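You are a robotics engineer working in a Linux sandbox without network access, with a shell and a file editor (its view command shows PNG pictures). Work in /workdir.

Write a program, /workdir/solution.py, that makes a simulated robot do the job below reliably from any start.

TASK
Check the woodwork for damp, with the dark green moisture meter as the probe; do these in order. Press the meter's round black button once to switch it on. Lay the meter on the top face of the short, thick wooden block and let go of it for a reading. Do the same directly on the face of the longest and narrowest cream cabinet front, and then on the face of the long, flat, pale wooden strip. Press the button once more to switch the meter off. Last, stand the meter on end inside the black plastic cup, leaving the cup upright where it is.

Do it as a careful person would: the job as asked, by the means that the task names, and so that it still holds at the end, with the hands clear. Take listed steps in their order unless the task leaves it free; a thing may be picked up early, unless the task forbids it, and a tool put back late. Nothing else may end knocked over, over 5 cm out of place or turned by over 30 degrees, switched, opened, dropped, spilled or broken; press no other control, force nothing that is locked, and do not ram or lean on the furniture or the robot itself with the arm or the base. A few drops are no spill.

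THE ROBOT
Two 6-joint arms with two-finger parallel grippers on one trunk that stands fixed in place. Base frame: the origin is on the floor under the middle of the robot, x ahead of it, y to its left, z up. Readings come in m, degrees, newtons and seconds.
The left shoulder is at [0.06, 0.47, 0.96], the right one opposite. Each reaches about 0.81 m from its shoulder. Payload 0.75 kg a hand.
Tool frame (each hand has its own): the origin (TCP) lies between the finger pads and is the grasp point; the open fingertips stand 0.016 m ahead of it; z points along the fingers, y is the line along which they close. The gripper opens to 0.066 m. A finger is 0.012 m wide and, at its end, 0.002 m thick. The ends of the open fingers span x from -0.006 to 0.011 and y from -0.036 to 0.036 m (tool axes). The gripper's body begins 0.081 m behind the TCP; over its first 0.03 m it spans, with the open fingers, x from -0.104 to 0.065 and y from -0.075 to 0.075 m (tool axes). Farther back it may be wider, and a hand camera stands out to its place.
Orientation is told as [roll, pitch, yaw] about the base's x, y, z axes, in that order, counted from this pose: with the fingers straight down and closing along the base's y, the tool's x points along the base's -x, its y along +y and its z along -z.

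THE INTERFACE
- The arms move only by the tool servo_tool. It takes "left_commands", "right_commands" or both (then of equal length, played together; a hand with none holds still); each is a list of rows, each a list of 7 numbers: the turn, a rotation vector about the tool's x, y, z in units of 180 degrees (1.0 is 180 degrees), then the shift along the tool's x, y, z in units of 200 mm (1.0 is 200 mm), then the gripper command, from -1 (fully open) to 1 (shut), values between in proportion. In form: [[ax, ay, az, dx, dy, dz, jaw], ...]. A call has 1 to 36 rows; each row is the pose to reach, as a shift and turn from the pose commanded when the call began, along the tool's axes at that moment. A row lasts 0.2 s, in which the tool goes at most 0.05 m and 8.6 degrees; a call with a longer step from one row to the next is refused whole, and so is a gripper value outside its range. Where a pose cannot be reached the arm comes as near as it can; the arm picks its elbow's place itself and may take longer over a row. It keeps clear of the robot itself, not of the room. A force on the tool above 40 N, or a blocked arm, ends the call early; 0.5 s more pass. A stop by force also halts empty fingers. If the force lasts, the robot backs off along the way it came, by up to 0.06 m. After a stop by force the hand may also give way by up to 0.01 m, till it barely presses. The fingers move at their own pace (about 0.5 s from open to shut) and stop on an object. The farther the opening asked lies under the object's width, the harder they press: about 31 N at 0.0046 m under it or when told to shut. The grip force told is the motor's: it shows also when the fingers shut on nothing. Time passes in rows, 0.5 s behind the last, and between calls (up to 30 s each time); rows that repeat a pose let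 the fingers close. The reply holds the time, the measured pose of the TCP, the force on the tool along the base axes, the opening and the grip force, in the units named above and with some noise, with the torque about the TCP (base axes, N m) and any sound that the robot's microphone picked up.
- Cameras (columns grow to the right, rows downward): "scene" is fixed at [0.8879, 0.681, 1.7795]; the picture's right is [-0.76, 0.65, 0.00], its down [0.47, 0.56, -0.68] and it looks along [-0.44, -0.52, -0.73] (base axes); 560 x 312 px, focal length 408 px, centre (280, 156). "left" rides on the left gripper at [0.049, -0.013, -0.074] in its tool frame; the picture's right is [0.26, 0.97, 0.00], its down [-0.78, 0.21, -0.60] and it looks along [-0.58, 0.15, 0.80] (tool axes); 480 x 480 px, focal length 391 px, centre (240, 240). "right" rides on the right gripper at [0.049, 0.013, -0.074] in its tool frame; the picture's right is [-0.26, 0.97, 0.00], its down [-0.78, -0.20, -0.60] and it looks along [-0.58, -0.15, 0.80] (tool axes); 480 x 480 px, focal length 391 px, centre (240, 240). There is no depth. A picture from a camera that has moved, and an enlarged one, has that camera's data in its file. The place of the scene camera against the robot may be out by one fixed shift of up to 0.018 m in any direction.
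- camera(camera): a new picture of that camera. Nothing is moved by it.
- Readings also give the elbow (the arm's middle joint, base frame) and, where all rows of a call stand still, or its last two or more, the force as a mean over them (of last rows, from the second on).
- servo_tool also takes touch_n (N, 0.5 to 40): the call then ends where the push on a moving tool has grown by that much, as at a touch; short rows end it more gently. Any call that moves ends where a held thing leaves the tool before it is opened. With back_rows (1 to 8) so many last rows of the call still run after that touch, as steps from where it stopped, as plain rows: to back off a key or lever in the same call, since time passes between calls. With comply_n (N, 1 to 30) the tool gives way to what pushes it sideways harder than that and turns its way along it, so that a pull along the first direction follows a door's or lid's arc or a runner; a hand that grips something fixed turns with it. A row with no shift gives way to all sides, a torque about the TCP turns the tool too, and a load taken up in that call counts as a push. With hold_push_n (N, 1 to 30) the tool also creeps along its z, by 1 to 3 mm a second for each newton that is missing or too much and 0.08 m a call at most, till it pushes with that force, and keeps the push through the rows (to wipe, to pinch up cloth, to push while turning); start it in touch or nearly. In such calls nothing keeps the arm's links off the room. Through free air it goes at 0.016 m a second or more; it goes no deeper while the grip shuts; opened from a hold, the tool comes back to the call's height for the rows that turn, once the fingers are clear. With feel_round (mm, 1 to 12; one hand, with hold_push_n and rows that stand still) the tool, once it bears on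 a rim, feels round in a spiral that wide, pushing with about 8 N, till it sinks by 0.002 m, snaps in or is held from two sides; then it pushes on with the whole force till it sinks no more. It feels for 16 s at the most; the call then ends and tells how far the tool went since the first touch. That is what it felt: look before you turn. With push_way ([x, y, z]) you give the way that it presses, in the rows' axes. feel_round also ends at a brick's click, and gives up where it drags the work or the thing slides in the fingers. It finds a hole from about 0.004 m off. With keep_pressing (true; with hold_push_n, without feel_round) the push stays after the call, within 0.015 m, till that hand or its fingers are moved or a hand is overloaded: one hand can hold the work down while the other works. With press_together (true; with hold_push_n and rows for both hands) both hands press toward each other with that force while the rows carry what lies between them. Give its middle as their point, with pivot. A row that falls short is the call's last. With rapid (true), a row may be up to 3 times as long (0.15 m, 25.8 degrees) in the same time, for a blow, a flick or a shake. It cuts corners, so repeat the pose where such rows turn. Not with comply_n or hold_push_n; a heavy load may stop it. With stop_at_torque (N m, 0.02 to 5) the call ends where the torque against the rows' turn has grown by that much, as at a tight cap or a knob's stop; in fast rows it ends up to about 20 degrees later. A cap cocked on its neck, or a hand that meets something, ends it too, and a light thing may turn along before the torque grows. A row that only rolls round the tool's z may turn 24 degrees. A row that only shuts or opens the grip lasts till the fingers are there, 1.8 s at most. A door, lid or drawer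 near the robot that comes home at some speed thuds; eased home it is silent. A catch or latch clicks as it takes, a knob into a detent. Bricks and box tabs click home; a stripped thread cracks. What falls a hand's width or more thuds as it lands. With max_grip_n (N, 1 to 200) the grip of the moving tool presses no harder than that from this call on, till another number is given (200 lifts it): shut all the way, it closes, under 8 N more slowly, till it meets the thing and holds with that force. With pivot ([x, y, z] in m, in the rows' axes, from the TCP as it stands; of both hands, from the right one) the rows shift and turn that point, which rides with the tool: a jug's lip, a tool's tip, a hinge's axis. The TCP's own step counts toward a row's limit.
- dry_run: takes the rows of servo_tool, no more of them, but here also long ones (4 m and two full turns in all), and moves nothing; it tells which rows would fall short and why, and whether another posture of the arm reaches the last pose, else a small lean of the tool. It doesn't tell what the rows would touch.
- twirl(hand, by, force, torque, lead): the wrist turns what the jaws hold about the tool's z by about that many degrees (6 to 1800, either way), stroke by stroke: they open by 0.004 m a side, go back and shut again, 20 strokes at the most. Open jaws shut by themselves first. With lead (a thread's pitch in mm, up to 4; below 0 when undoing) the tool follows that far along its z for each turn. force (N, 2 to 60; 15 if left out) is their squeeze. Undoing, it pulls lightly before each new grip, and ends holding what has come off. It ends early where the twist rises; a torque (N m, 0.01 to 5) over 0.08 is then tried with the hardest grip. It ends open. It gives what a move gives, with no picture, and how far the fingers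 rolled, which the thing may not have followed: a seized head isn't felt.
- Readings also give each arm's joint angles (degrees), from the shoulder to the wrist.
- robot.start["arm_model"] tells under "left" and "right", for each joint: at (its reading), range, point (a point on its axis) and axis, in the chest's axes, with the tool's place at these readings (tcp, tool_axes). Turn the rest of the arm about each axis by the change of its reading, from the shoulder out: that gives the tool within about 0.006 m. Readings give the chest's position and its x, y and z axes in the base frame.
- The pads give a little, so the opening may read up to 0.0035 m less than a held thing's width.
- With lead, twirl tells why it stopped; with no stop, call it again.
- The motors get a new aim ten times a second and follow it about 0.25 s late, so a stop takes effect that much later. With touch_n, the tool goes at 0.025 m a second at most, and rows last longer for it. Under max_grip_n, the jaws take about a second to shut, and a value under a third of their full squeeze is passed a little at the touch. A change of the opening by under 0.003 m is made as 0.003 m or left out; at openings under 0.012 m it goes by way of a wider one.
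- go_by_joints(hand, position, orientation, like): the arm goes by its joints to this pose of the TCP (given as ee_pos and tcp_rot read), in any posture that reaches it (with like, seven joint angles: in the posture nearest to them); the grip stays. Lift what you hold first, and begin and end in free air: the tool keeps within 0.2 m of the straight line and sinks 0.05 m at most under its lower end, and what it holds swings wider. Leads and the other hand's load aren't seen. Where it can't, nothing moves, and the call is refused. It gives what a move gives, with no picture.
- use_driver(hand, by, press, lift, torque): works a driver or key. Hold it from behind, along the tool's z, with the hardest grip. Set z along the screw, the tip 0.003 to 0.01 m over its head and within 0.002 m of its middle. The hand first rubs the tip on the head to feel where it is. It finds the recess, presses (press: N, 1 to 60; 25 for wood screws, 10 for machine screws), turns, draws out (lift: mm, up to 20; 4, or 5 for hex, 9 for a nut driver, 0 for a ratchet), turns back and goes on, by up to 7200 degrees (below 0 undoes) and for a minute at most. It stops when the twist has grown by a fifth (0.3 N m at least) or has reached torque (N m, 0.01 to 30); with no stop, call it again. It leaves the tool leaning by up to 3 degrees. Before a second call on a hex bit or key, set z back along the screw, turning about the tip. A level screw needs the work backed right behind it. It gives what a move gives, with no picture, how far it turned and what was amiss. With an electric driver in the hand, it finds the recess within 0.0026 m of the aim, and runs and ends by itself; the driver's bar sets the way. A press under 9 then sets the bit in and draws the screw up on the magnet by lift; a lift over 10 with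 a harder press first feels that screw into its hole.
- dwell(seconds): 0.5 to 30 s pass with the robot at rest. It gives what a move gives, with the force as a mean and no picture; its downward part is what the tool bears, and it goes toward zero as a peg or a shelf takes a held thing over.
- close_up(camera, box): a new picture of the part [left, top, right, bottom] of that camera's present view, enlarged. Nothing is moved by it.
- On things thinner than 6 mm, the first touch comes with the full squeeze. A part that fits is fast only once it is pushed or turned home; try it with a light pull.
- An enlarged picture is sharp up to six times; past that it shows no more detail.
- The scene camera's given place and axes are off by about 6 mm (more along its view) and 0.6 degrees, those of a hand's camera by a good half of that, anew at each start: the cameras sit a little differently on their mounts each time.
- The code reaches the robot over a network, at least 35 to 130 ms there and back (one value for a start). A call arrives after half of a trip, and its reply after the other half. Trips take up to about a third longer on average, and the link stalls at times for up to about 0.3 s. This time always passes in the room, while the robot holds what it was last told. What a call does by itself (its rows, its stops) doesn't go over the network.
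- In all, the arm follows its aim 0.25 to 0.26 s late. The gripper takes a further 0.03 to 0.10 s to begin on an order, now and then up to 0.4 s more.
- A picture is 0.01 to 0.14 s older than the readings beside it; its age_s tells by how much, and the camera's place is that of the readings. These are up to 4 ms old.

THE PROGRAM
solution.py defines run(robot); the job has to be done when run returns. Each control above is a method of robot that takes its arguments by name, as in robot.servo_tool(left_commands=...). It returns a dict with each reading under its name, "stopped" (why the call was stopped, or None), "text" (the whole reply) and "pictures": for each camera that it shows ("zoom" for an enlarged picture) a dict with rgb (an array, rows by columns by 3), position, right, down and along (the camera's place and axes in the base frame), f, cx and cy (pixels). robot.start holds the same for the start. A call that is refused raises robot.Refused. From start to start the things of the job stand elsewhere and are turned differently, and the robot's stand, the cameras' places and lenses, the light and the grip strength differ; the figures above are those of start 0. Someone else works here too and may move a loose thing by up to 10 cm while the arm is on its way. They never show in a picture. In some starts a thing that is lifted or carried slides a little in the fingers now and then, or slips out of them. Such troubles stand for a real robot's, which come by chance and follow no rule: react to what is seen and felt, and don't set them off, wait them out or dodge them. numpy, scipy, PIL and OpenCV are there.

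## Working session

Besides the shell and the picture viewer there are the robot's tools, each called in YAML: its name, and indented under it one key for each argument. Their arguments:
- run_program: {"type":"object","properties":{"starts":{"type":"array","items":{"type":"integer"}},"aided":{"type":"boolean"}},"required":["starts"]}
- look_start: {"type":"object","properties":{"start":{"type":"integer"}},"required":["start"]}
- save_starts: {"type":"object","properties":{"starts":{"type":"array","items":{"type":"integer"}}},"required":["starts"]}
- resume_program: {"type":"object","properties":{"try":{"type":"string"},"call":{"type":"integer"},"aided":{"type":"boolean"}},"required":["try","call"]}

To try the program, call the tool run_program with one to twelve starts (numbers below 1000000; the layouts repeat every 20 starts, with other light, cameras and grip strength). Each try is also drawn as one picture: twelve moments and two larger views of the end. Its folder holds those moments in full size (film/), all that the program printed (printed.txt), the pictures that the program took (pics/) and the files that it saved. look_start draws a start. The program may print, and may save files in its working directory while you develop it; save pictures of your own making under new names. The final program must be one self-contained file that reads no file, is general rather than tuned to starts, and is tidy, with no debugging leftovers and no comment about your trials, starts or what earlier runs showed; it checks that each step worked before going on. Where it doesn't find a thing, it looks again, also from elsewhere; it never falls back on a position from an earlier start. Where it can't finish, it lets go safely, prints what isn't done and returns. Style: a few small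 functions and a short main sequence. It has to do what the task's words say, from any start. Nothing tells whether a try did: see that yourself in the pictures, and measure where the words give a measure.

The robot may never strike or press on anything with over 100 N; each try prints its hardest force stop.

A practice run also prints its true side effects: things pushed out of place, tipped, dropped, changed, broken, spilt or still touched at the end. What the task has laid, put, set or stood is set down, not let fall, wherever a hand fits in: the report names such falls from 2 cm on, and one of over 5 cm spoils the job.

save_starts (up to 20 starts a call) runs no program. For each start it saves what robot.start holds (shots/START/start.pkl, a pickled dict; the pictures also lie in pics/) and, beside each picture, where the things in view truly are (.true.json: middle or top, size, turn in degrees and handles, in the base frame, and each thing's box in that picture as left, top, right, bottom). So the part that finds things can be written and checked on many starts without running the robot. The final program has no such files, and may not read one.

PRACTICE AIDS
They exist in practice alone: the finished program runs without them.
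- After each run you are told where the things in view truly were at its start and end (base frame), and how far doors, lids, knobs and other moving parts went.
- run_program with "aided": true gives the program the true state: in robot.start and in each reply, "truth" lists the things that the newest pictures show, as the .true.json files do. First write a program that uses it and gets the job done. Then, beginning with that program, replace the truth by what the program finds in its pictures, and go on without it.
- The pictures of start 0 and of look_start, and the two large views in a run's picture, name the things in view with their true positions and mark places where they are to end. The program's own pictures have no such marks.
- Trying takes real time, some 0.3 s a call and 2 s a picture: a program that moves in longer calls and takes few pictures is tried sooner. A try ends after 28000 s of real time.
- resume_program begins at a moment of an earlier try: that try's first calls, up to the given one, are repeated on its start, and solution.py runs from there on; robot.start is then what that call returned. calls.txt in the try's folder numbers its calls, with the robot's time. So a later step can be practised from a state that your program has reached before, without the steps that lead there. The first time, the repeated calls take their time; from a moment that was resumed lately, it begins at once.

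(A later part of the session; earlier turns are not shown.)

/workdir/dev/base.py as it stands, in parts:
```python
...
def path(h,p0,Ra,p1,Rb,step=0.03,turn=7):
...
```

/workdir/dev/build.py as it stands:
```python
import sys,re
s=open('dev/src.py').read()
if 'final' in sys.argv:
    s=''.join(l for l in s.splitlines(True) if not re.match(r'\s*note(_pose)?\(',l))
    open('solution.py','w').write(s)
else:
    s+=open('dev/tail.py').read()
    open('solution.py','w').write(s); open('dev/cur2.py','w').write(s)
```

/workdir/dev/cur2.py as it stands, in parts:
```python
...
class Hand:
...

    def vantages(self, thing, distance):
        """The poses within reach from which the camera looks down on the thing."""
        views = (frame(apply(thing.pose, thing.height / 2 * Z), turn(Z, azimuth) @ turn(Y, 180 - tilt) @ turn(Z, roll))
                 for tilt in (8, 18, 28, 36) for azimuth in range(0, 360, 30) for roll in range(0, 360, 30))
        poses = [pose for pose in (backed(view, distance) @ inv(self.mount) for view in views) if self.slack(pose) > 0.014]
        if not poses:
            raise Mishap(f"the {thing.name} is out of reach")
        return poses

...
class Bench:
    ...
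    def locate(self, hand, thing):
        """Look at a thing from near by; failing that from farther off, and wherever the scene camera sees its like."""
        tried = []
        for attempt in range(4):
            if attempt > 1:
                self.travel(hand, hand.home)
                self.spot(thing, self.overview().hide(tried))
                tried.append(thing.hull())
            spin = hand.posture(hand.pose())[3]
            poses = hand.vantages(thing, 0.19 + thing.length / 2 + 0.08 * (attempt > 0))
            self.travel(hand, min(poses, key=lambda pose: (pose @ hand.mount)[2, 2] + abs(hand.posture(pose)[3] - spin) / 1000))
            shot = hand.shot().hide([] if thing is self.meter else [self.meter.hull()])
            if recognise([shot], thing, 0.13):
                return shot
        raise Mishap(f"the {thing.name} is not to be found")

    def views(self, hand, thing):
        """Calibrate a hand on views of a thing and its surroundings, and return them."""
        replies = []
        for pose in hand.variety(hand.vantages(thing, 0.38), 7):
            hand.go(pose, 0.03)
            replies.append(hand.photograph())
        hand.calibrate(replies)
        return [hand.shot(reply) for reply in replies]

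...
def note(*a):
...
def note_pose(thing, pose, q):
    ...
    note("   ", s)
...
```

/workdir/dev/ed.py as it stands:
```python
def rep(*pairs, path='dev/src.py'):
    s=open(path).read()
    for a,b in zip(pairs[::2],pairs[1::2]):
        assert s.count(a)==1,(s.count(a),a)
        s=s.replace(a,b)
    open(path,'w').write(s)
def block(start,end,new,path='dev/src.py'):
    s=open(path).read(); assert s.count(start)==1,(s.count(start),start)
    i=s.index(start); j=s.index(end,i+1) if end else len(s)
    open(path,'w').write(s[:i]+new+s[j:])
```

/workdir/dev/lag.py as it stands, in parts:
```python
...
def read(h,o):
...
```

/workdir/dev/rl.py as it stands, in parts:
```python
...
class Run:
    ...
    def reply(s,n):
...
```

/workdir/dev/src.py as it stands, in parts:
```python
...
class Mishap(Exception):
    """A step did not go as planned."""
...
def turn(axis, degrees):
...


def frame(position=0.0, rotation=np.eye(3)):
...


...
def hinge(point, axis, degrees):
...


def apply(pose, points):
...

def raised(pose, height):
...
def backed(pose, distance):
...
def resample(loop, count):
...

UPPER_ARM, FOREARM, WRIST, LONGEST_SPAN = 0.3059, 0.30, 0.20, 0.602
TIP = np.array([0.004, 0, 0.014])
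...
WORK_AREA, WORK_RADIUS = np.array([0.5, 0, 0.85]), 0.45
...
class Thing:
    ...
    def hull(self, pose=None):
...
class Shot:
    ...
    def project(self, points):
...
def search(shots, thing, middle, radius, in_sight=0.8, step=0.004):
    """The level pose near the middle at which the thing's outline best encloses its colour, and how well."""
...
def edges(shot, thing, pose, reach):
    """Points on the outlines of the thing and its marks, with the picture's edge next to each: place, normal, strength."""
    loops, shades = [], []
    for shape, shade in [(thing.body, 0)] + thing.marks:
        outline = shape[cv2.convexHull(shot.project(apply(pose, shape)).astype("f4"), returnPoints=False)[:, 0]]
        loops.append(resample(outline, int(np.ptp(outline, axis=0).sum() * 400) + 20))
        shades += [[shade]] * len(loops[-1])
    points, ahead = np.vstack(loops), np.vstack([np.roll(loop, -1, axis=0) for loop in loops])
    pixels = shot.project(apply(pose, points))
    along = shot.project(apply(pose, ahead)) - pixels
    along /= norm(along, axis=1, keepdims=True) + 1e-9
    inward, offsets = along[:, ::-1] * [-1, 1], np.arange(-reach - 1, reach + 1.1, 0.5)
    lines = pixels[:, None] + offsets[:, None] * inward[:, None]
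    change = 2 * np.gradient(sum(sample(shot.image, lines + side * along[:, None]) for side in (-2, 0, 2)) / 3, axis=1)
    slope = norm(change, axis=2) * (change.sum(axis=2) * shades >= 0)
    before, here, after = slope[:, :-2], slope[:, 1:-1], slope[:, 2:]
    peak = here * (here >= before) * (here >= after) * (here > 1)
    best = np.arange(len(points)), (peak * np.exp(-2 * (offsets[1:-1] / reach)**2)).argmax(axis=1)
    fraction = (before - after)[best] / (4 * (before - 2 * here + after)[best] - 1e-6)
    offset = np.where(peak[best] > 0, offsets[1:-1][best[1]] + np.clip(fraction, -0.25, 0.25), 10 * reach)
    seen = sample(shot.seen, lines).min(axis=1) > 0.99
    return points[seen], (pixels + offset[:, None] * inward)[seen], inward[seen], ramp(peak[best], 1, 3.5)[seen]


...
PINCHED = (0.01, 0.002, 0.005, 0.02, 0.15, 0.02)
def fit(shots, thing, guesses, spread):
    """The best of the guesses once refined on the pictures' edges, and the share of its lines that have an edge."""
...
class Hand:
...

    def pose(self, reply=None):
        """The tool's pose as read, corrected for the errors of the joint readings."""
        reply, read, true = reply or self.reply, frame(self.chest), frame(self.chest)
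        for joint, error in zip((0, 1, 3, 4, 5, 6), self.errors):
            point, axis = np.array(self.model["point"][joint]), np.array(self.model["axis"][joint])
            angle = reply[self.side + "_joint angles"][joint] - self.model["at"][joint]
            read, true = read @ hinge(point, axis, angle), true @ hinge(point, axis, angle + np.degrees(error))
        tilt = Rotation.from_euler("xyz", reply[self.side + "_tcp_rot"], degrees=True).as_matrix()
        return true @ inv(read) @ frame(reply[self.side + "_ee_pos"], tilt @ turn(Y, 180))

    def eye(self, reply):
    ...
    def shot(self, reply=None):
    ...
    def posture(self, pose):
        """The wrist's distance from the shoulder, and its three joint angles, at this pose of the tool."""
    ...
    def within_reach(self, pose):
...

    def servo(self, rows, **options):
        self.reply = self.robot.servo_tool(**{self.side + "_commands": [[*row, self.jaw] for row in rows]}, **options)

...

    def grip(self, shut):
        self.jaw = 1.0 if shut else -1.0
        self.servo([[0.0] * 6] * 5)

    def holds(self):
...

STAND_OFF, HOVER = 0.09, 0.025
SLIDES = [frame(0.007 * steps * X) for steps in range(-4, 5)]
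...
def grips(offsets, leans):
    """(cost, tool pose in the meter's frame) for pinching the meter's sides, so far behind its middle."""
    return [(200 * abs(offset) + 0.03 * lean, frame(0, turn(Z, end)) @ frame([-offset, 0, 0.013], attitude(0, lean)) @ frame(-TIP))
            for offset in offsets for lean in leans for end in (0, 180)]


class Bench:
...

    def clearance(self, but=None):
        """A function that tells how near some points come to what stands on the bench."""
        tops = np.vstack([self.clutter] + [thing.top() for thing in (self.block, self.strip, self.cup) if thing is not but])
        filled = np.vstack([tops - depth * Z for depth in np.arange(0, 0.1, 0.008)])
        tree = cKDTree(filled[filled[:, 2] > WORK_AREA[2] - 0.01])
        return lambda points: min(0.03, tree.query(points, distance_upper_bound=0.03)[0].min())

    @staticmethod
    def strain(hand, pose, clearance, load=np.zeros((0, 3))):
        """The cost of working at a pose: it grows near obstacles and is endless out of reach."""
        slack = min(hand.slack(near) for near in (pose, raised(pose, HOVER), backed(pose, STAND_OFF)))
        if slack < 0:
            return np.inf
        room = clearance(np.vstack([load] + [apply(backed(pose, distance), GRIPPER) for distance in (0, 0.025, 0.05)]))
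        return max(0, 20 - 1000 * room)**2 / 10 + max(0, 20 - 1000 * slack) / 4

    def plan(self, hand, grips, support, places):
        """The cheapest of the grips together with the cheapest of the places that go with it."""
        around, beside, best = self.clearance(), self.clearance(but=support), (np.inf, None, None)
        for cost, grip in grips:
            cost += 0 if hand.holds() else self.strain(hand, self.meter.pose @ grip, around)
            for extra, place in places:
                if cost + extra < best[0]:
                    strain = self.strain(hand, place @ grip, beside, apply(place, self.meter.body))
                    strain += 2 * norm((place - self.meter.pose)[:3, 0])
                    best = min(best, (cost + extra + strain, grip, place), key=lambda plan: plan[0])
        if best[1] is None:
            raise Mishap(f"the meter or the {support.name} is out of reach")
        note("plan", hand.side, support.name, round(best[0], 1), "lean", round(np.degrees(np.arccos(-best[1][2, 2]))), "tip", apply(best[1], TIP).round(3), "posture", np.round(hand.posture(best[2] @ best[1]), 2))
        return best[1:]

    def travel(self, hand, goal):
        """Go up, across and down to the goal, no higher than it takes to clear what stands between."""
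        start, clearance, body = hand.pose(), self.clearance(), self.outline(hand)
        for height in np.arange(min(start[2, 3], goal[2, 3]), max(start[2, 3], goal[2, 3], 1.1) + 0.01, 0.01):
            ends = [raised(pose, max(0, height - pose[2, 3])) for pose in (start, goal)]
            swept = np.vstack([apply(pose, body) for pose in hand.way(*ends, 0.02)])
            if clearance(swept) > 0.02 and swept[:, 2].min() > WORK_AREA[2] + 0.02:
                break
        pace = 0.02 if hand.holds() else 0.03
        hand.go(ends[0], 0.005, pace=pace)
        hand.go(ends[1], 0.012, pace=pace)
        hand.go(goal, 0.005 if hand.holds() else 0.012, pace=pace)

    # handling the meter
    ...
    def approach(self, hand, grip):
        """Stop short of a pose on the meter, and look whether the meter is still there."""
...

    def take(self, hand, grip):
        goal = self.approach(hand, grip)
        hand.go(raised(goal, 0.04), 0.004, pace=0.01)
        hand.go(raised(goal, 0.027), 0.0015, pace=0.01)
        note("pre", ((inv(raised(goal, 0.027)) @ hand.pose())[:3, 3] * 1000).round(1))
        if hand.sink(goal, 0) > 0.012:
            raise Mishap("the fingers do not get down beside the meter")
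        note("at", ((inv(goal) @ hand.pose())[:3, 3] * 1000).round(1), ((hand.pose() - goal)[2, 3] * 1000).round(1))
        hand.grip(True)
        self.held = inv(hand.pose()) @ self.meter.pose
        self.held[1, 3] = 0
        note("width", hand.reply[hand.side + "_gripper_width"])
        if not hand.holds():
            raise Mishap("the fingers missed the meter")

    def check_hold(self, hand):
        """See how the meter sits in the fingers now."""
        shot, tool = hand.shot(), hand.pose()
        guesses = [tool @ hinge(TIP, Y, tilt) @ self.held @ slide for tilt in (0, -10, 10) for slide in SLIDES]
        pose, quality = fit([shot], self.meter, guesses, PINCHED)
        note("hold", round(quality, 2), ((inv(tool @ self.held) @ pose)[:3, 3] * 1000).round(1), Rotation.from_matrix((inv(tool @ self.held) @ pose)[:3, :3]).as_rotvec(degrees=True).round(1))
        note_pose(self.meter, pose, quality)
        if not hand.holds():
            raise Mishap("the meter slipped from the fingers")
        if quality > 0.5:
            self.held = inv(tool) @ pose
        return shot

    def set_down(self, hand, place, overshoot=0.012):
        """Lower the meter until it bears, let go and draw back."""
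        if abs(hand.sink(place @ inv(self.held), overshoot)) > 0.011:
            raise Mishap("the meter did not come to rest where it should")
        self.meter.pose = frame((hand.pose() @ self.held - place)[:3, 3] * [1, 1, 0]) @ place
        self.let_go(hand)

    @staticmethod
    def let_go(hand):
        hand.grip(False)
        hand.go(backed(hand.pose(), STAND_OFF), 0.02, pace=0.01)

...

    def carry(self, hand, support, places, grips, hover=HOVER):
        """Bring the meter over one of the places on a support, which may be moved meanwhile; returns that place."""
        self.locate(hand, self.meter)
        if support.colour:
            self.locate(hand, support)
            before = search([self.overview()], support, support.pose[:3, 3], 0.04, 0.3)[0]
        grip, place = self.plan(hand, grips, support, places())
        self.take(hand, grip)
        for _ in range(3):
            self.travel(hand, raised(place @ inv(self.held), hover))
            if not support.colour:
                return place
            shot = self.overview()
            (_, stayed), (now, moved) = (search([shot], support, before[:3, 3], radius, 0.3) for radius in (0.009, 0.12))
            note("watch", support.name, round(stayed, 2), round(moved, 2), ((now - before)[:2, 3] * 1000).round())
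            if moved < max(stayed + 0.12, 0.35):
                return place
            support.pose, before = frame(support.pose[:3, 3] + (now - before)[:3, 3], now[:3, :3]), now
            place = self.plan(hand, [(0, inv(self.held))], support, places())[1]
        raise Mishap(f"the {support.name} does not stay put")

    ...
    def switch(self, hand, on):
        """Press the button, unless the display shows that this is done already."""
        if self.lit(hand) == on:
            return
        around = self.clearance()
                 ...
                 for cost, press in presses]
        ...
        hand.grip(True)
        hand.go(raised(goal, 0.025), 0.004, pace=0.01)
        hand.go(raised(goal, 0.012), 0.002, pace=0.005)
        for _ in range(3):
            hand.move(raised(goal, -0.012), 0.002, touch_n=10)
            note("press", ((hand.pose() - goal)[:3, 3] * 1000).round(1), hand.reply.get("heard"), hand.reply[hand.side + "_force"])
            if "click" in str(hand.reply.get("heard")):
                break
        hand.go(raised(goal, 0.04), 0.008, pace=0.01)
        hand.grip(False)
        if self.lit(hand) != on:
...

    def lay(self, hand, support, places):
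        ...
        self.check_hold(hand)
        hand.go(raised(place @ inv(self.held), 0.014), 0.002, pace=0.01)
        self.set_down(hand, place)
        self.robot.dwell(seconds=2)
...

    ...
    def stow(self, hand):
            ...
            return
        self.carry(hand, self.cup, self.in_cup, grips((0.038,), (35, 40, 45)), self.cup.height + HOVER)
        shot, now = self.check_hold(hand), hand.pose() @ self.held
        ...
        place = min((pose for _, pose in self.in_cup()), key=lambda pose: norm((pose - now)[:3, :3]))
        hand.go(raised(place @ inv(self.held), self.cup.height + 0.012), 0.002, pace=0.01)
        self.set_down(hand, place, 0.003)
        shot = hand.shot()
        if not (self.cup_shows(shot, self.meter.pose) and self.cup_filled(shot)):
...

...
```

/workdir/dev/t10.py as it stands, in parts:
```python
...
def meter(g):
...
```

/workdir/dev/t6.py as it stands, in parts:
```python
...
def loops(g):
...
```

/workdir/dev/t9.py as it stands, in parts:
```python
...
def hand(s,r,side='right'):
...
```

View /workdir/dev/o.png

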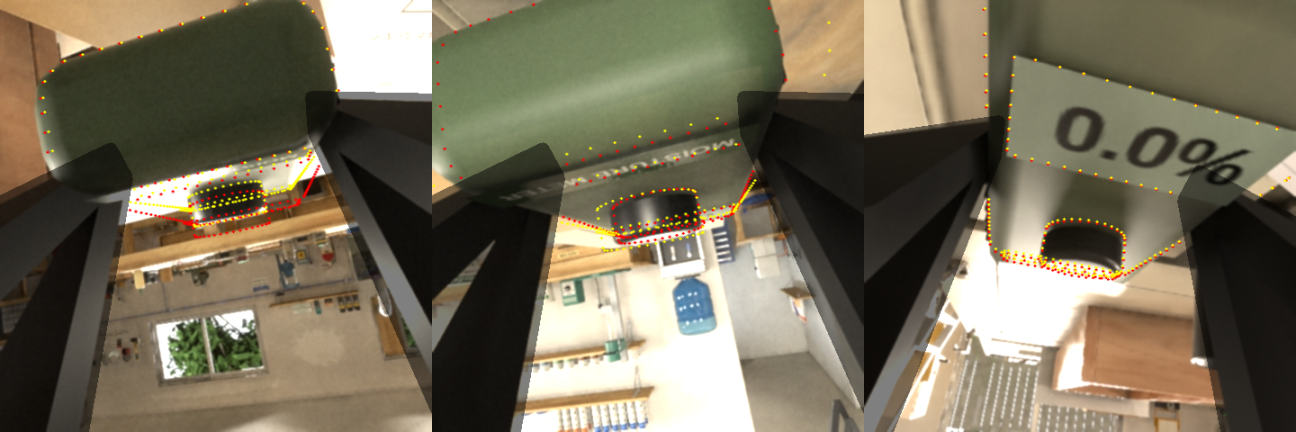

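```bash
cd /workdir; sed -n '2,5p;62,112p' runs/012_start50/notes.txt | grep -v -E "rec|width|pre |\] at " | cut -c1-130; cat > dev/stat.py <<'E'
import sys,re,numpy as np,glob
for f in sorted(glob.glob(f'runs/{sys.argv[1]}*/notes.txt')):
    L=open(f).read().splitlines()
    H=[re.search(r'hold ([\d.]+) \[(.*?)\] \[(.*?)\]',l) for l in L]; H=[h for h in H if h]
    print(f[9:-10],' '.join(f"({float(h[2].split()[0]):.0f},{float(h[2].split()[2]):.0f},{float(h[3].split()[1]):.0f}°)" for h in H))
E
mv dev/stat.py dev/hstat.py; python3 dev/hstat.py 012
```

```text
[24 44s] cal left 345 [ -4.  -5.  10.  12. -49.  30.  -1.   0.  -0.]
[24 44s]     strip q 0.88 at [0.474 0.084 0.859] yaw 88 err [ 6.2  3.9 -0. ] -0.7 tilt 0
[24 44s]     cabinet front q 0.75 at [0.462 0.216 0.848] yaw 88 err [  6.6 -11.7   0.5] 0.0 tilt 0
[127 257s]     meter q 0.83 at [0.368 0.023 0.869] yaw -92 err [ 2.1  0.6 -1.5] -0.6 tilt 0
[127 257s] laid [ 1.6 23.1 -1.5]
[127 257s] MISHAP the meter does not lie well on the cabinet front
[132 269s]     meter q 0.71 at [0.371 0.017 0.869] yaw -92 err [ 4.7 -5.2 -1.6] -1.0 tilt 0
[132 269s] plan right cabinet front 57.4 lean 10 tip [0.    0.    0.013] posture [  0.55   5.83  68.8  -34.74]
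[135 274s]     meter q 0.86 at [0.371 0.018 0.869] yaw -91 err [ 4.9 -3.8 -2. ] -0.1 tilt 0
[139 281s] sink 1 [-1.2 -0.3  0.2] False [2.4, 2.5, 5.7]
[145 286s] hold 0.97 [-2.9  0.2 -8.8] [ 0.5  1.1 -0. ]
[145 286s]     meter q 0.97 at [ 0.366 -0.001  0.885] yaw -92 err [ 5.2 -3.7 -0.3] 0.1 tilt 1
[147 291s] sink 2 [ 0.1 -0.4  2.8] True [-11.1, -15.3, -5.1]
[152 300s]     meter q 0.93 at [ 0.366 -0.     0.869] yaw -92 err [ 4.4 -4.  -1.9] 0.2 tilt 0
[152 300s] laid [-0.1  0.6 -1.9]
[153 306s] == the reading on its panel
[156 311s]     meter q 0.77 at [0.369 0.005 0.869] yaw -93 err [ 6.6  1.2 -1.7] -0.7 tilt 0
[156 311s] plan left cabinet front 3.3 lean 10 tip [0.    0.    0.013] posture [  0.44 -11.31  58.97  81.12]
[159 317s]     meter q 0.84 at [0.37  0.005 0.864] yaw -93 err [ 7.8  1.  -7.4] -0.9 tilt 0
[164 324s] sink 2 [-1.2  0.2 -2.4] False [-7.1, 10.1, 1.1]
[173 336s] hold 0.77 [-7.  1. -7.] [-0.   3.2  0.1]
[173 336s]     meter q 0.77 at [0.467 0.322 0.887] yaw -92 err [7.5 6.2 4.5] -0.1 tilt 1
[177 344s] sink 3 [ 0.4 -0.1  4.5] True [-7.9, 2.5, -2.3]
[182 352s]     meter q 0.86 at [0.464 0.31  0.856] yaw -93 err [ 6.3 -0.1 -7.3] -0.8 tilt 0
[182 352s] laid [-0.7 -6.3 -7.3]
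[182 352s] == the reading on the strip
[185 356s]     meter q 0.73 at [0.466 0.313 0.856] yaw -92 err [ 7.7  3.4 -7.4] 0.2 tilt 0
[188 360s]     strip q 1.00 at [0.476 0.083 0.859] yaw 88 err [7.6 3.3 0.1] -0.7 tilt 0
[189 360s] plan left strip 64.7 lean 26 tip [0.    0.    0.013] posture [  0.57 -21.58  65.78  56.11]
[192 367s]     meter q 0.78 at [0.464 0.309 0.859] yaw -92 err [ 5.8 -0.7 -3.6] 0.0 tilt 0
[195 373s] sink 1 [-1.1 -0.4 -0.9] False [3.3, -0.9, 6.7]
[201 382s] watch strip 0.8 0.8 [0. 0.]
[203 383s] hold 0.75 [-9.1  0.3  3.5] [-0.1  5.6 -0.8]
[203 383s]     meter q 0.75 at [0.473 0.014 0.913] yaw -93 err [ 7.7  6.9 -1.2] -1.6 tilt 0
[209 393s] sink 2 [-0.1  0.2  2.6] True [-16.9, 14.7, -5.8]
[214 401s]     meter q 0.85 at [0.476 0.001 0.877] yaw -92 err [ 6.9  0.3 -4.6] -0.5 tilt 0
[214 401s] laid [ 2.5 -7.  -4.3]
[216 408s] == switching the meter off
[220 414s]     meter q 0.87 at [ 0.472 -0.002  0.877] yaw -91 err [ 3.  -2.5 -4.9] -0.3 tilt 0
[220 414s] display 0.28
start23 (1,3,-0°) (-4,2,1°) (-1,5,0°) (-10,3,8°) (-4,-0,1°)
start35 (0,1,-0°) (2,2,0°) (-1,5,1°) (-3,1,2°) (-0,2,0°)
start42 (-0,1,-0°) (-1,2,0°) (-1,-1,0°) (0,0,0°)
start44 (-1,1,-0°) (-1,1,0°) (0,1,-0°) (3,-0,1°) (0,2,-1°)
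start49 (-4,-2,0°) (0,2,-0°) (-2,7,1°) (-0,0,1°) (-1,1,0°) (-0,0,-1°) (1,1,-0°)
start50 (4,-3,-7°) (15,4,-2°) (-3,-9,1°) (-7,-7,3°) (-9,4,6°) (-5,0,0°)
start52 (-2,3,-0°) (-5,3,-9°) (-1,1,-1°) (-1,2,-0°) (-2,2,1°)
start59 (1,1,1°) (2,4,-0°) (2,3,-1°) (-2,0,2°) (-1,1,0°)
```

```bash
cd /workdir; cat > /tmp/e.py <<'E'
import sys; sys.path.insert(0,'dev')
from ed import *
rep('''        loops.append(resample(outline, int(np.ptp(outline, axis=0).sum() * 400) + 20))
''','''        fine = resample(outline, int(np.ptp(outline, axis=0).sum() * 1200) + 60)
        arc = np.cumsum(norm(np.diff(shot.project(apply(pose, fine)), axis=0), axis=1))
        loops.append(fine[np.unique(arc // np.clip(arc[-1] / 20, 1, 6), return_index=True)[1]])
''')
E
cp dev/src.py dev/src_012.py; python3 /tmp/e.py; python3 dev/build.py; python3 dev/t21.py 012_start50 012_start52 012_start23 | cut -c6-
```

```text
50 88 -14.9,-2.4,-1.1 q0.52 |   2.8, 0.9,-2.3 q0.68 |   4.5, 1.4,-3.0 q0.78 |   5.9, 0.4,-0.8 q0.58 |   5.4,-1.5, 1.1 q0.55 < 4.3 -7.2 err [ 5.6 -1.8  0.1] -0.8 
50 119 -17.0, 1.4, 4.3 q0.60 |  -4.0, 2.0, 0.8 q0.61 |   1.0, 2.4,-0.3 q0.73 |   1.4, 3.0, 4.0 q0.73 |   7.8, 2.9, 4.6 q0.56 < 15.0 -1.6 err [  2.2 -15.5   1.1] -0
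50 145 -18.8,-8.0, 1.1 q0.46 | -11.1,-10.7,-3.9 q0.51 |  -3.0,-8.7, 1.1 q0.97 |  -3.0,-8.7, 1.0 q0.97 |   5.4,-6.4, 5.7 q0.48 < -2.9 1.1 err [ 5.2 -3.7 -0.3] 0.1 t
50 173  -6.9,-7.6, 3.1 q0.79 |  -6.9,-7.5, 3.1 q0.79 |   3.8,-10.4, 7.7 q0.61 |  12.2,-5.3,-1.7 q0.52 |  13.8,-2.9,-5.2 q0.45 < -7.0 3.2 err [7.5 6.2 4.5] -0.1 til
50 203 -18.9, 2.7, 0.1 q0.57 |  -9.3, 4.2, 5.1 q0.75 |  -8.8, 4.2, 4.7 q0.71 |   1.4,-1.1, 6.5 q0.54 |  10.6,-3.7, 8.3 q0.51 < -9.1 5.6 err [ 7.7  6.9 -1.2] -1.6 
50 259  -5.9, 0.0, 0.5 q0.86 |   0.5, 1.9,-0.6 q0.83 |   0.5, 1.9,-0.6 q0.84 |   5.8, 1.7, 1.6 q0.60 |  11.0, 2.6, 4.4 q0.52 < -4.8 0.3 err [ 6.1 -2.1 -5.5] 4.5 t
52 86 -13.8, 1.1, 0.2 q0.53 |  -1.8, 1.1, 1.5 q0.67 |  -1.8, 2.9,-0.0 q0.74 |   3.3, 0.7,-2.3 q0.64 |  10.7, 2.4, 3.1 q0.43 < -2.2 -0.2 err [-1.9  2.1  0.8] 0.0 t
52 126 -14.1, 0.6, 0.7 q0.54 |  -2.1, 0.2, 2.3 q0.63 |  -2.1, 1.5, 1.2 q0.59 |   3.5, 0.6,-2.5 q0.62 |  10.2, 2.8, 3.0 q0.44 < -5.0 -8.9 err [-6.4  4.3 -0.2] -0.9 
52 166 -11.6, 0.8,-5.2 q0.74 |  -1.3, 1.1,-0.8 q0.88 |  -1.2, 1.2,-1.0 q0.88 |  -1.2, 1.2,-1.0 q0.87 |  12.9,-0.6, 2.6 q0.65 < -1.1 -0.6 err [-4.   0.9 -1.1] -0.2 
52 211 -12.4, 2.4,-3.3 q0.58 |  -6.1, 1.8,-1.5 q0.61 |  -0.7, 1.5,-0.4 q0.87 |  -0.6, 1.4,-0.5 q0.87 |  12.7,-0.3, 3.1 q0.54 < -0.9 -0.1 err [-4.1  1.8 -0.6] -0.5 
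52 256  -9.2, 0.1,-7.6 q0.67 |  -6.6, 2.7,-2.4 q0.67 |  -0.8, 3.0,-0.0 q0.92 |   6.2, 1.9, 1.6 q0.63 |  18.8,-2.2, 1.5 q0.57 < -1.5 0.6 err [-4.8  0.7  0.3] -0.2 
23 85  -4.2, 1.2, 0.7 q0.71 |   0.7, 2.5,-0.4 q0.75 |   0.6, 2.5,-0.4 q0.78 |   7.0, 2.9, 1.9 q0.54 |   9.1, 3.2, 2.3 q0.52 < 0.7 -0.3 err [ 8.  -1.2 -0.5] -0.9 
23 113 -16.5, 0.3, 3.3 q0.46 |  -2.7, 1.3, 0.9 q0.72 |   0.9, 2.2, 0.2 q0.71 |   2.6, 2.4, 4.1 q0.55 |   8.0, 2.5, 3.0 q0.56 < -3.5 1.3 err [ 9.3  2.4 -0.5] -0.6 
23 143 -12.9, 2.3,-6.3 q0.54 |  -4.8, 0.3,-4.9 q0.56 |  -0.3, 4.3,-0.6 q0.82 |   3.4, 1.1,-3.2 q0.64 |  12.2, 1.9, 4.5 q0.50 < -1.3 0.1 err [-0.1  1.7  1. ] -0.5 
23 177 -16.6, 1.0, 0.4 q0.63 |  -0.3,-2.1, 5.6 q0.60 |  -1.8, 0.2, 2.2 q0.57 |   3.5,-3.2, 7.1 q0.52 |  14.7,-2.5, 4.6 q0.37 < -10.0 7.9 err [-1.   9.   4.1] -2.2 
23 233  -2.4, 1.1,-0.2 q0.81 |  -2.4, 1.1,-0.3 q0.82 |  -2.4, 1.1,-0.3 q0.84 |   7.1, 2.8, 0.2 q0.57 |  12.9, 3.1, 1.1 q0.52 < -4.1 0.6 err [ 8.2  0.3 -3.2] 20.1 
```

```bash
cd /workdir; cat > /tmp/e.py <<'E'
import sys; sys.path.insert(0,'dev')
from ed import *
rep('0.20, 0.602','0.20, 0.597')
rep('''        tilt = Rotation.from_euler("xyz", reply[self.side + "_tcp_rot"], degrees=True).as_matrix()
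        return true @ inv(read) @ frame(reply[self.side + "_ee_pos"], tilt @ turn(Y, 180))
''','''        return true @ inv(read) @ self.reading(reply)
''','''    def pose(self, reply=None):
''','''    def reading(self, reply):
        tilt = Rotation.from_euler("xyz", reply[self.side + "_tcp_rot"], degrees=True).as_matrix()
        return frame(reply[self.side + "_ee_pos"], tilt @ turn(Y, 180))

    def pose(self, reply=None):
''')
block('    def servo(self','    def grip(self','''    def servo(self, rows):
        self.reply = self.robot.servo_tool(**{self.side + "_commands": [[*row, self.jaw] for row in rows]})

    def move(self, goal, pace):
        """One move toward the goal. With the arm stretched out, friction alone can stop it, which is no mishap."""
        start, held = self.pose(), self.holds()
        way = np.array(self.way(start, goal, pace)[:36])
        turns = Rotation.from_matrix(start[:3, :3].T @ way[:, :3, :3]).as_rotvec()
        shifts = (way - start)[:, :3, 3] @ self.reading(self.reply)[:3, :3]
        self.servo(np.c_[turns / np.pi, shifts / 0.2].tolist())
        if held and not self.holds():
            raise Mishap("the meter slipped from the fingers")
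        if self.reply["stopped"] and self.posture(start)[0] < 0.57 and self.posture(goal)[0] < 0.57:
            raise Mishap("the arm was stopped on its way")

    def miss(self, goal):
        """How far the tool is off a pose; being too high counts least."""
        pose, goal = self.pose(), self.within_reach(goal)
        off, angle = (pose - goal)[:3, 3], Rotation.from_matrix(pose[:3, :3].T @ goal[:3, :3]).magnitude()
        return max(norm(off[:2]), -off[2] / 1.5, off[2] / 4, angle / 10)

    def go(self, goal, tolerance, pace=0.03):
        """The soft joints fall short, so move again until the readings are at the goal."""
        for _ in range(6):
            if self.miss(goal) < tolerance:
                return
            self.move(goal, pace)
        if self.miss(goal) > tolerance + 0.006:
            raise Mishap("the hand does not get to its place")

    def sink(self, goal, beyond, push=11):
        """Step down to the goal and a little beyond, or until the tool bears on something; tells its offset from the goal.

        The joints are soft, so a step that the tool does not follow adds only a few newtons.
        """
        above, owed = (self.pose() - goal)[2, 3], 0
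        while above > -beyond and owed < 0.06:
            step = 0.012 if above > 0.012 else 0.005
            self.move(raised(goal, above - step) if above > 0.012 else raised(self.pose(), -step), 0.004)
            sunk = above - (self.pose() - goal)[2, 3]
            above, owed = above - sunk, owed + step - sunk
            if sunk < 0.002 and self.reply[self.side + "_force"][2] > push:
                break
        note("sink", round(owed * 1000), ((self.pose() - goal)[:3, 3] * 1000).round(1), self.reply[self.side + "_force"])
        return (self.pose() - goal)[:3, 3]

''')
rep('STAND_OFF, HOVER = 0.09, 0.025','STAND_OFF, HOVER = 0.09, 0.04',
    'frame([-offset, 0, 0.013], attitude','frame([-offset, 0, 0.009], attitude',
    'min(0.03, tree.query(points, distance_upper_bound=0.03)[0].min())','min(0.04, tree.query(points, distance_upper_bound=0.04)[0].min())',
    'def strain(hand, pose, clearance, load=np.zeros((0, 3))):','def strain(hand, pose, clearance, load=np.zeros((0, 3)), rise=0.015):',
    'raised(pose, HOVER), backed(pose, STAND_OFF)))','raised(pose, rise), backed(pose, STAND_OFF)))',
    'apply(place, self.meter.body))\n','apply(place, self.meter.body), self.entry(support))\n',
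    'if clearance(swept) > 0.02 and swept[:, 2].min() > WORK_AREA[2] + 0.02:','if clearance(swept) > 0.03 and swept[:, 2].min() > WORK_AREA[2] + 0.035:',
    '''        hand.go(ends[0], 0.005, pace=pace)
        hand.go(ends[1], 0.012, pace=pace)
        hand.go(goal, 0.005 if hand.holds() else 0.012, pace=pace)
''','''        for pose, tolerance in zip((*ends, goal), (0.007, 0.012, 0.005 if hand.holds() else 0.012)):
            hand.go(pose, tolerance, pace)
''',
'''    def plan(self, hand''','''    def entry(self, support):
        """From how far above its place the meter has to come straight down."""
        return 0.015 + (self.cup.height if support is self.cup else 0)

    def plan(self, hand''')
block('    def take(self','    @staticmethod\n    def let_go','''    def take(self, hand, grip):
        goal = self.approach(hand, grip)
        hand.go(raised(goal, HOVER), 0.004, 0.01)
        if hand.sink(goal, -0.002)[2] > 0.01:
            raise Mishap("the fingers do not get down beside the meter")
        hand.grip(True)
        self.held = inv(hand.pose()) @ self.meter.pose
        self.held[1, 3] = 0
        if not hand.holds():
            raise Mishap("the fingers missed the meter")

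    def check_hold(self, hand):
        """See how the meter sits in the fingers now; the farther it seems to have slid, the plainer that has to show."""
        shot, tool = hand.shot(), hand.pose()
        if not hand.holds():
            raise Mishap("the meter slipped from the fingers")
        expected = self.meter.hull(tool @ self.held)
        fits = [fit([shot], self.meter, [raised(tool, -sag) @ hinge(TIP, Y, tilt) @ self.held @ slide], PINCHED)
                for sag in (0, 0.007) for tilt in (0, -10, 10) for slide in SLIDES[1:-1]]
        pose, quality = max(fits, key=lambda found: found[1] - 10 * norm(self.meter.hull(found[0]) - expected, axis=1).mean())
        note("hold", round(quality, 2), ((inv(tool @ self.held) @ pose)[:3, 3] * 1000).round(1), Rotation.from_matrix((inv(tool @ self.held) @ pose)[:3, :3]).as_rotvec(degrees=True).round(1))
        note_pose(self.meter, pose, quality)
        if quality > 0.55:
            self.held = inv(tool) @ pose
        return shot

    def set_down(self, hand, place):
        """Lower the meter until it bears, let go and draw back."""
        off = hand.sink(place @ inv(self.held), 0.003)
        if off[2] > 0.016 or norm(off[:2]) > 0.014:
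            raise Mishap("the meter did not come to rest where it should")
        self.meter.pose = frame(off * [1, 1, 0]) @ place
        self.let_go(hand)

''')
rep('STAND_OFF), 0.02, pace=0.01)','STAND_OFF), 0.012, 0.01)',
    'def carry(self, hand, support, places, grips, hover=HOVER):','def carry(self, hand, support, places, grips):',
    '''            self.travel(hand, raised(place @ inv(self.held), hover))
            if not support.colour:
''','''            self.travel(hand, raised(place @ inv(self.held), self.entry(support) + 0.025))
            if support.colour != "wood":
''',
'''        hand.go(raised(goal, 0.025), 0.004, pace=0.01)
        hand.go(raised(goal, 0.012), 0.002, pace=0.005)
        for _ in range(3):
            hand.move(raised(goal, -0.012), 0.002, touch_n=10)
            note("press", ((hand.pose() - goal)[:3, 3] * 1000).round(1), hand.reply.get("heard"), hand.reply[hand.side + "_force"])
            if "click" in str(hand.reply.get("heard")):
                break
        hand.go(raised(goal, 0.04), 0.008, pace=0.01)
''','''        hand.go(raised(goal, HOVER), 0.004, 0.01)
        hand.sink(goal, 0.014, 18)
        hand.go(raised(goal, HOVER + 0.02), 0.012, 0.01)
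''',
'''        hand.go(raised(place @ inv(self.held), 0.014), 0.002, pace=0.01)
''','',
'(35, 40, 45)), self.cup.height + HOVER)','(35, 40, 45)))',
'''        hand.go(raised(place @ inv(self.held), self.cup.height + 0.012), 0.002, pace=0.01)
        self.set_down(hand, place, 0.003)
''','''        hand.go(raised(place @ inv(self.held), self.cup.height + 0.03), 0.004, 0.01)
        self.set_down(hand, place)
''')
E
python3 /tmp/e.py; python3 dev/build.py; grep -n "pace=\|touch_n\|options" dev/src.py; python3 dev/t19.py
```

```text
481:    def go(self, goal, tolerance, pace=0.03):
0 1.9 lean 38 tip [0.    0.    0.009] posture [  0.57 -27.42  52.03  47.61] pick [  0.41 -47.44  54.68 106.47] 0.0 33 241 105 0.4
1 4.9 lean 26 tip [0.    0.    0.009] posture [ 0.57 -8.47 58.87 19.51] pick [  0.31 -25.88  27.96  48.58] 0.0 58 281 42 0.3
2 13.5 lean 32 tip [ 0.024 -0.     0.009] posture [ 0.57 -6.4  52.42 12.06] pick [  0.42 -21.67  26.51  35.09] 0.0 21 166 55 0.4
3 27.3 lean 45 tip [-0.024  0.     0.009] posture [  0.56  35.47  44.47 -53.38] pick [  0.44 -59.57  27.64  82.34] 0.0 20 105 61 0.4
4 26.2 lean 32 tip [ 0.012 -0.     0.009] posture [ 0.57 -6.62 51.93 12.47] pick [  0.45 -34.    38.35  64.18] -0.015 21 168 56 0.5
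5 9.2 lean 26 tip [0.    0.    0.009] posture [ 0.58 -0.58 60.58  1.32] pick [ 0.39 -7.19 28.57 13.38] 0.0 46 237 84 0.3
6 3.5 lean 45 tip [0.    0.    0.009] posture [  0.57 -32.75  44.34  48.8 ] pick [  0.33 -56.24  58.24 126.47] 0.0 25 274 55 0.3
7 3.1 lean 45 tip [0.    0.    0.009] posture [  0.56  45.29  63.76 -79.9 ] pick [   0.43   54.53   59.01 -113.09] 0.0 62 229 106 0.3
8 3.8 lean 20 tip [0.    0.    0.009] posture [  0.56 -11.25  66.41  34.5 ] pick [  0.32  19.29  36.31 -49.  ] 0.0 85 270 55 0.3
9 13.5 lean 32 tip [0.    0.    0.009] posture [ 0.59  2.79 56.62 -5.27] pick [  0.36 -20.35  20.47  30.47] 0.0 28 240 107 0.4
10 5.4 lean 45 tip [0.    0.    0.009] posture [  0.58  12.1   40.58 -17.16] pick [  0.38 -62.74  46.86 111.46] 0.0 7 239 83 0.3
11 3.3 lean 26 tip [0.    0.    0.009] posture [ 0.57 -4.52 58.43 10.31] pick [  0.4   28.82  40.6  -65.32] 0.0 56 236 42 0.2
12 9.3 lean 32 tip [0.    0.    0.009] posture [ 0.58 -6.07 53.74 11.47] pick [  0.31 -35.44  20.42  53.01] -0.015 26 271 81 0.3
13 3.8 lean 45 tip [0.    0.    0.009] posture [  0.57 -35.83  49.24  54.88] pick [  0.38 -47.65  68.85 129.56] 0.0 25 271 56 0.3
14 3.3 lean 20 tip [0.    0.    0.009] posture [  0.57   6.61  65.62 -19.57] pick [  0.38 -24.07  56.94 101.63] 0.0 75 272 56 0.2
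15 17.3 lean 26 tip [-0.024  0.     0.009] posture [ 0.59 -0.6  64.68  1.38] pick [ 0.31 -6.09 23.28 10.53] 0.015 18 275 106 0.3
16 4.2 lean 45 tip [0.    0.    0.009] posture [  0.57  26.17  40.47 -37.88] pick [   0.36   55.32   59.27 -124.43] -0.0 18 278 56 0.3
17 2.7 lean 32 tip [0.    0.    0.009] posture [ 0.57 -2.86 52.44  5.39] pick [  0.42 -37.25  37.41  70.38] 0.0 34 209 62 0.2
18 1.2 lean 20 tip [0.    0.    0.009] posture [  0.56 -12.5   66.55  38.85] pick [  0.39 -24.38  50.55  83.58] -0.0 87 268 81 0.2
19 8.8 lean 45 tip [0.    0.    0.009] posture [ 0.58 -9.73 37.73 13.69] pick [  0.4  -69.29  24.4   92.22] 0.015 9 181 105 0.3
```

```bash
cd /workdir; cat > /tmp/e.py <<'E'
import sys; sys.path.insert(0,'dev')
from ed import *
rep('def vantages(self, thing, distance):','def vantages(self, thing, distance, tilts):',
'for tilt in (8, 18, 28, 36) for azimuth','for tilt in tilts for azimuth',
'0.08 * (attempt > 0))','0.08 * (attempt > 0), (8, 18, 28, 36, 45))',
'hand.vantages(thing, 0.38)','hand.vantages(thing, 0.38, (8, 18, 28, 36))')
E
python3 /tmp/e.py; python3 dev/build.py; python3 -c "
import sys; sys.path.insert(0,'dev')
import cur2"
```

```text
(no output)
```

run_program:
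  starts: [42,52,50,59,55,63]
  aided: true

```text
start 42: the program ran to its end; ended at 490 s after 303 calls; force stops 0; side effects: none; picture: runs/013_start42/film.png
truly, at the start (base frame, m): moisture meter button middle [0.598, -0.352, 0.889], slid to -0.0 (shut 0.0, open 0.004); moisture meter middle [0.584, -0.352, 0.871], turned 89.0 degrees; glued corner block middle [0.731, -0.353, 0.877], turned -73.0 degrees; narrow cabinet front middle [0.405, 0.128, 0.848], turned 88.0 degrees; maple stile middle [0.418, -0.02, 0.859], turned 89.0 degrees; black plastic cup middle [0.555, -0.229, 0.887], turned 90.0 degrees; right hinge arm middle [0.316, -0.389, 0.89], turned to -0.0 degrees (shut 0.0, open 80.0)
truly, at the end (base frame, m): moisture meter button middle [0.544, -0.218, 0.889], slid to -0.0 (shut 0.0, open 0.004); moisture meter middle [0.559, -0.228, 0.903], turned -121.0 degrees; glued corner block middle [0.728, -0.351, 0.877], turned -67.0 degrees; narrow cabinet front middle [0.405, 0.128, 0.848], turned 88.0 degrees; maple stile middle [0.417, -0.018, 0.859], turned 89.0 degrees; black plastic cup middle [0.559, -0.227, 0.887], turned 99.0 degrees; right hinge arm middle [0.316, -0.389, 0.89], turned to -0.0 degrees (shut 0.0, open 80.0); left hinge arm middle [0.32, -0.77, 0.89], turned to -0.0 degrees (shut 0.0, open 80.0); hinged cabinet front middle [0.553, -0.585, 0.85], turned 91.0 degrees; plain cabinet front middle [0.526, -0.605, 0.829], turned 89.0 degrees
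truly, parts that move: moisture meter button slides from 0 (shut) to 4 (open) mm: -0 at the start, -0 to 4 on the way, -0 at the end; right hinge arm turns from 0 (shut) to 80 (open) degrees: -0 at the start, -0 to -0 on the way, -0 at the end; left hinge arm turns from 0 (shut) to 80 (open) degrees: -0 at the start, -0 to -0 on the way, -0 at the end
[68 134s] MISHAP the display did not change

start 52: the program ran to its end; ended at 470 s after 270 calls; force stops 0; side effects: none; picture: runs/013_start52/film.png
truly, at the start (base frame, m): moisture meter button middle [0.423, -0.27, 0.889], slid to -0.0 (shut 0.0, open 0.004); moisture meter middle [0.409, -0.273, 0.871], turned 103.0 degrees; glued corner block middle [0.723, -0.332, 0.877], turned 4.0 degrees; narrow cabinet front middle [0.405, 0.178, 0.848], turned 88.0 degrees; maple stile middle [0.418, 0.03, 0.859], turned 89.0 degrees; black plastic cup middle [0.555, -0.179, 0.887], turned 90.0 degrees; right hinge arm middle [0.316, -0.339, 0.89], turned to -0.0 degrees (shut 0.0, open 80.0); hinged cabinet front middle [0.553, -0.535, 0.85], turned 91.0 degrees
truly, at the end (base frame, m): moisture meter button middle [0.546, -0.172, 0.889], slid to -0.0 (shut 0.0, open 0.004); moisture meter middle [0.562, -0.18, 0.903], turned -119.0 degrees; glued corner block middle [0.723, -0.329, 0.877], turned 4.0 degrees; narrow cabinet front middle [0.405, 0.178, 0.848], turned 88.0 degrees; maple stile middle [0.415, 0.033, 0.859], turned 89.0 degrees; black plastic cup middle [0.562, -0.181, 0.887], turned 92.0 degrees; right hinge arm middle [0.316, -0.339, 0.89], turned to -0.0 degrees (shut 0.0, open 80.0); left hinge arm middle [0.32, -0.72, 0.89], turned to -0.0 degrees (shut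 0.0, open 80.0); plain cabinet front middle [0.526, -0.555, 0.829], turned 89.0 degrees; hinged cabinet front middle [0.553, -0.535, 0.85], turned 91.0 degrees
truly, parts that move: moisture meter button slides from 0 (shut) to 4 (open) mm: -0 at the start, -0 to 4 on the way, -0 at the end; right hinge arm turns from 0 (shut) to 80 (open) degrees: -0 at the start, -0 to -0 on the way, -0 at the end; left hinge arm turns from 0 (shut) to 80 (open) degrees: -0 at the start, -0 to -0 on the way, -0 at the end

start 50: the program ran to its end; ended at 542 s after 297 calls; force stops 0; side effects: none; picture: runs/013_start50/film.png
truly, at the start (base frame, m): moisture meter button middle [0.438, -0.228, 0.889], slid to -0.0 (shut 0.0, open 0.004); moisture meter middle [0.452, -0.232, 0.871], turned -108.0 degrees; glued corner block middle [0.744, -0.269, 0.877], turned 25.0 degrees; narrow cabinet front middle [0.455, 0.228, 0.848], turned 88.0 degrees; maple stile middle [0.468, 0.08, 0.859], turned 89.0 degrees; black plastic cup middle [0.605, -0.129, 0.887], turned 90.0 degrees; right hinge arm middle [0.366, -0.289, 0.89], turned to -0.0 degrees (shut 0.0, open 80.0); short cabinet front middle [0.521, 0.142, 0.829], turned 89.0 degrees
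truly, at the end (base frame, m): moisture meter button middle [0.577, -0.128, 0.917], slid to -0.0 (shut 0.0, open 0.004); moisture meter middle [0.595, -0.126, 0.903], turned 99.0 degrees; glued corner block middle [0.736, -0.272, 0.877], turned 21.0 degrees; narrow cabinet front middle [0.45, 0.216, 0.848], turned 88.0 degrees; maple stile middle [0.458, 0.079, 0.859], turned 89.0 degrees; black plastic cup middle [0.596, -0.126, 0.887], turned 100.0 degrees; right hinge arm middle [0.366, -0.289, 0.89], turned to -0.0 degrees (shut 0.0, open 80.0); left hinge arm middle [0.37, -0.67, 0.89], turned to -0.0 degrees (shut 0.0, open 80.0)
truly, parts that move: moisture meter button slides from 0 (shut) to 4 (open) mm: -0 at the start, -0 to 4 on the way, -0 at the end; right hinge arm turns from 0 (shut) to 80 (open) degrees: -0 at the start, -0 to -0 on the way, -0 at the end; left hinge arm turns from 0 (shut) to 80 (open) degrees: -0 at the start, -0 to -0 on the way, -0 at the end
[186 353s] MISHAP the meter slipped from the fingers

start 59: the program ran to its end; ended at 258 s after 140 calls; force stops 0; side effects: none; picture: runs/013_start59/film.png
truly, at the start (base frame, m): moisture meter button middle [0.522, -0.256, 0.889], slid to -0.0 (shut 0.0, open 0.004); moisture meter middle [0.536, -0.256, 0.871], turned -90.0 degrees; glued corner block middle [0.754, -0.274, 0.877], turned -171.0 degrees; narrow cabinet front middle [0.405, 0.228, 0.848], turned 88.0 degrees; maple stile middle [0.418, 0.081, 0.859], turned 89.0 degrees; black plastic cup middle [0.555, -0.128, 0.887], turned 90.0 degrees; right hinge arm middle [0.317, -0.289, 0.89], turned to -0.0 degrees (shut 0.0, open 80.0)
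truly, at the end (base frame, m): moisture meter button middle [0.721, -0.277, 0.927], slid to -0.0 (shut 0.0, open 0.004); moisture meter middle [0.734, -0.284, 0.909], turned -118.0 degrees; glued corner block middle [0.748, -0.281, 0.877], turned -178.0 degrees; narrow cabinet front middle [0.405, 0.228, 0.848], turned 88.0 degrees; maple stile middle [0.418, 0.081, 0.859], turned 89.0 degrees; black plastic cup middle [0.555, -0.128, 0.887], turned 90.0 degrees; right hinge arm middle [0.317, -0.289, 0.89], turned to -0.0 degrees (shut 0.0, open 80.0); left hinge arm middle [0.321, -0.67, 0.89], turned to -0.0 degrees (shut 0.0, open 80.0); plain cabinet front middle [0.526, -0.505, 0.829], turned 89.0 degrees; hinged cabinet front middle [0.553, -0.485, 0.85], turned 91.0 degrees
truly, parts that move: moisture meter button slides from 0 (shut) to 4 (open) mm: -0 at the start, -0 to 4 on the way, -0 at the end; right hinge arm turns from 0 (shut) to 80 (open) degrees: -0 at the start, -0 to -0 on the way, -0 at the end; left hinge arm turns from 0 (shut) to 80 (open) degrees: -0 at the start, -0 to -0 on the way, -0 at the end
[110 208s] MISHAP the meter or the cabinet front is out of reach
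[115 214s] MISHAP the meter or the cabinet front is out of reach
[123 228s] MISHAP the meter is not where it was
[128 238s] MISHAP the meter or the cabinet front is out of reach
[133 244s] MISHAP the meter or the cabinet front is out of reach
[138 251s] MISHAP the meter or the cabinet front is out of reach
Stopped: the meter or the cabinet front is out of reach. Not done: the reading on the cabinet front, the reading on its panel, the reading on the strip, switching the meter off, standing the meter in the cup.

start 55: the program ran to its end; ended at 553 s after 323 calls; force stops 1, the hardest at 40 N; side effects: none; picture: runs/013_start55/film.png
truly, at the start (base frame, m): moisture meter button middle [0.4, -0.265, 0.889], slid to -0.0 (shut 0.0, open 0.004); moisture meter middle [0.413, -0.258, 0.871], turned -63.0 degrees; glued corner block middle [0.703, -0.21, 0.877], turned -174.0 degrees; narrow cabinet front middle [0.405, 0.228, 0.848], turned 88.0 degrees; maple stile middle [0.418, 0.08, 0.859], turned 89.0 degrees; black plastic cup middle [0.555, -0.129, 0.887], turned 90.0 degrees; right hinge arm middle [0.316, -0.289, 0.89], turned to -0.0 degrees (shut 0.0, open 80.0); short cabinet front middle [0.471, 0.142, 0.829], turned 89.0 degrees
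truly, at the end (base frame, m): moisture meter button middle [0.533, -0.126, 0.917], slid to -0.0 (shut 0.0, open 0.004); moisture meter middle [0.55, -0.124, 0.903], turned 95.0 degrees; glued corner block middle [0.703, -0.21, 0.877], turned -174.0 degrees; narrow cabinet front middle [0.405, 0.228, 0.848], turned 88.0 degrees; maple stile middle [0.417, 0.082, 0.859], turned 89.0 degrees; black plastic cup middle [0.552, -0.124, 0.887], turned 96.0 degrees; right hinge arm middle [0.316, -0.289, 0.89], turned to -0.0 degrees (shut 0.0, open 80.0); left hinge arm middle [0.32, -0.67, 0.89], turned to -0.0 degrees (shut 0.0, open 80.0); plain cabinet front middle [0.526, -0.505, 0.829], turned 89.0 degrees; hinged cabinet front middle [0.553, -0.485, 0.85], turned 91.0 degrees
truly, parts that move: moisture meter button slides from 0 (shut) to 4 (open) mm: -0 at the start, -0 to 4 on the way, -0 at the end; right hinge arm turns from 0 (shut) to 80 (open) degrees: -0 at the start, -0 to -0 on the way, -0 at the end; left hinge arm turns from 0 (shut) to 80 (open) degrees: -0 at the start, -0 to -0 on the way, -0 at the end
[67 160s] MISHAP the display did not change
[182 335s] MISHAP the meter slipped from the fingers

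start 63: the program ran to its end; ended at 577 s after 335 calls; force stops 0; side effects: none; picture: runs/013_start63/film.png
truly, at the start (base frame, m): moisture meter button middle [0.606, -0.287, 0.889], slid to -0.0 (shut 0.0, open 0.004); moisture meter middle [0.62, -0.289, 0.871], turned -97.0 degrees; glued corner block middle [0.73, -0.3, 0.877], turned -94.0 degrees; narrow cabinet front middle [0.455, 0.178, 0.848], turned 88.0 degrees; maple stile middle [0.468, 0.03, 0.859], turned 89.0 degrees; black plastic cup middle [0.605, -0.179, 0.887], turned 90.0 degrees; right hinge arm middle [0.366, -0.339, 0.89], turned to -0.0 degrees (shut 0.0, open 80.0); short cabinet front middle [0.521, 0.092, 0.829], turned 89.0 degrees
truly, at the end (base frame, m): moisture meter button middle [0.598, -0.18, 0.917], slid to -0.0 (shut 0.0, open 0.004); moisture meter middle [0.615, -0.18, 0.903], turned 88.0 degrees; glued corner block middle [0.731, -0.3, 0.877], turned -94.0 degrees; narrow cabinet front middle [0.454, 0.178, 0.848], turned 88.0 degrees; maple stile middle [0.465, 0.039, 0.859], turned 89.0 degrees; black plastic cup middle [0.614, -0.18, 0.887], turned 89.0 degrees; right hinge arm middle [0.366, -0.339, 0.89], turned to -0.0 degrees (shut 0.0, open 80.0); left hinge arm middle [0.37, -0.72, 0.89], turned to -0.0 degrees (shut 0.0, open 80.0)
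truly, parts that move: moisture meter button slides from 0 (shut) to 4 (open) mm: -0 at the start, -0 to 4 on the way, -0 at the end; right hinge arm turns from 0 (shut) to 80 (open) degrees: -0 at the start, -0 to -0 on the way, -0 at the end; left hinge arm turns from 0 (shut) to 80 (open) degrees: -0 at the start, -0 to -0 on the way, -0 at the end
[112 217s] MISHAP the meter does not lie well on the block
```

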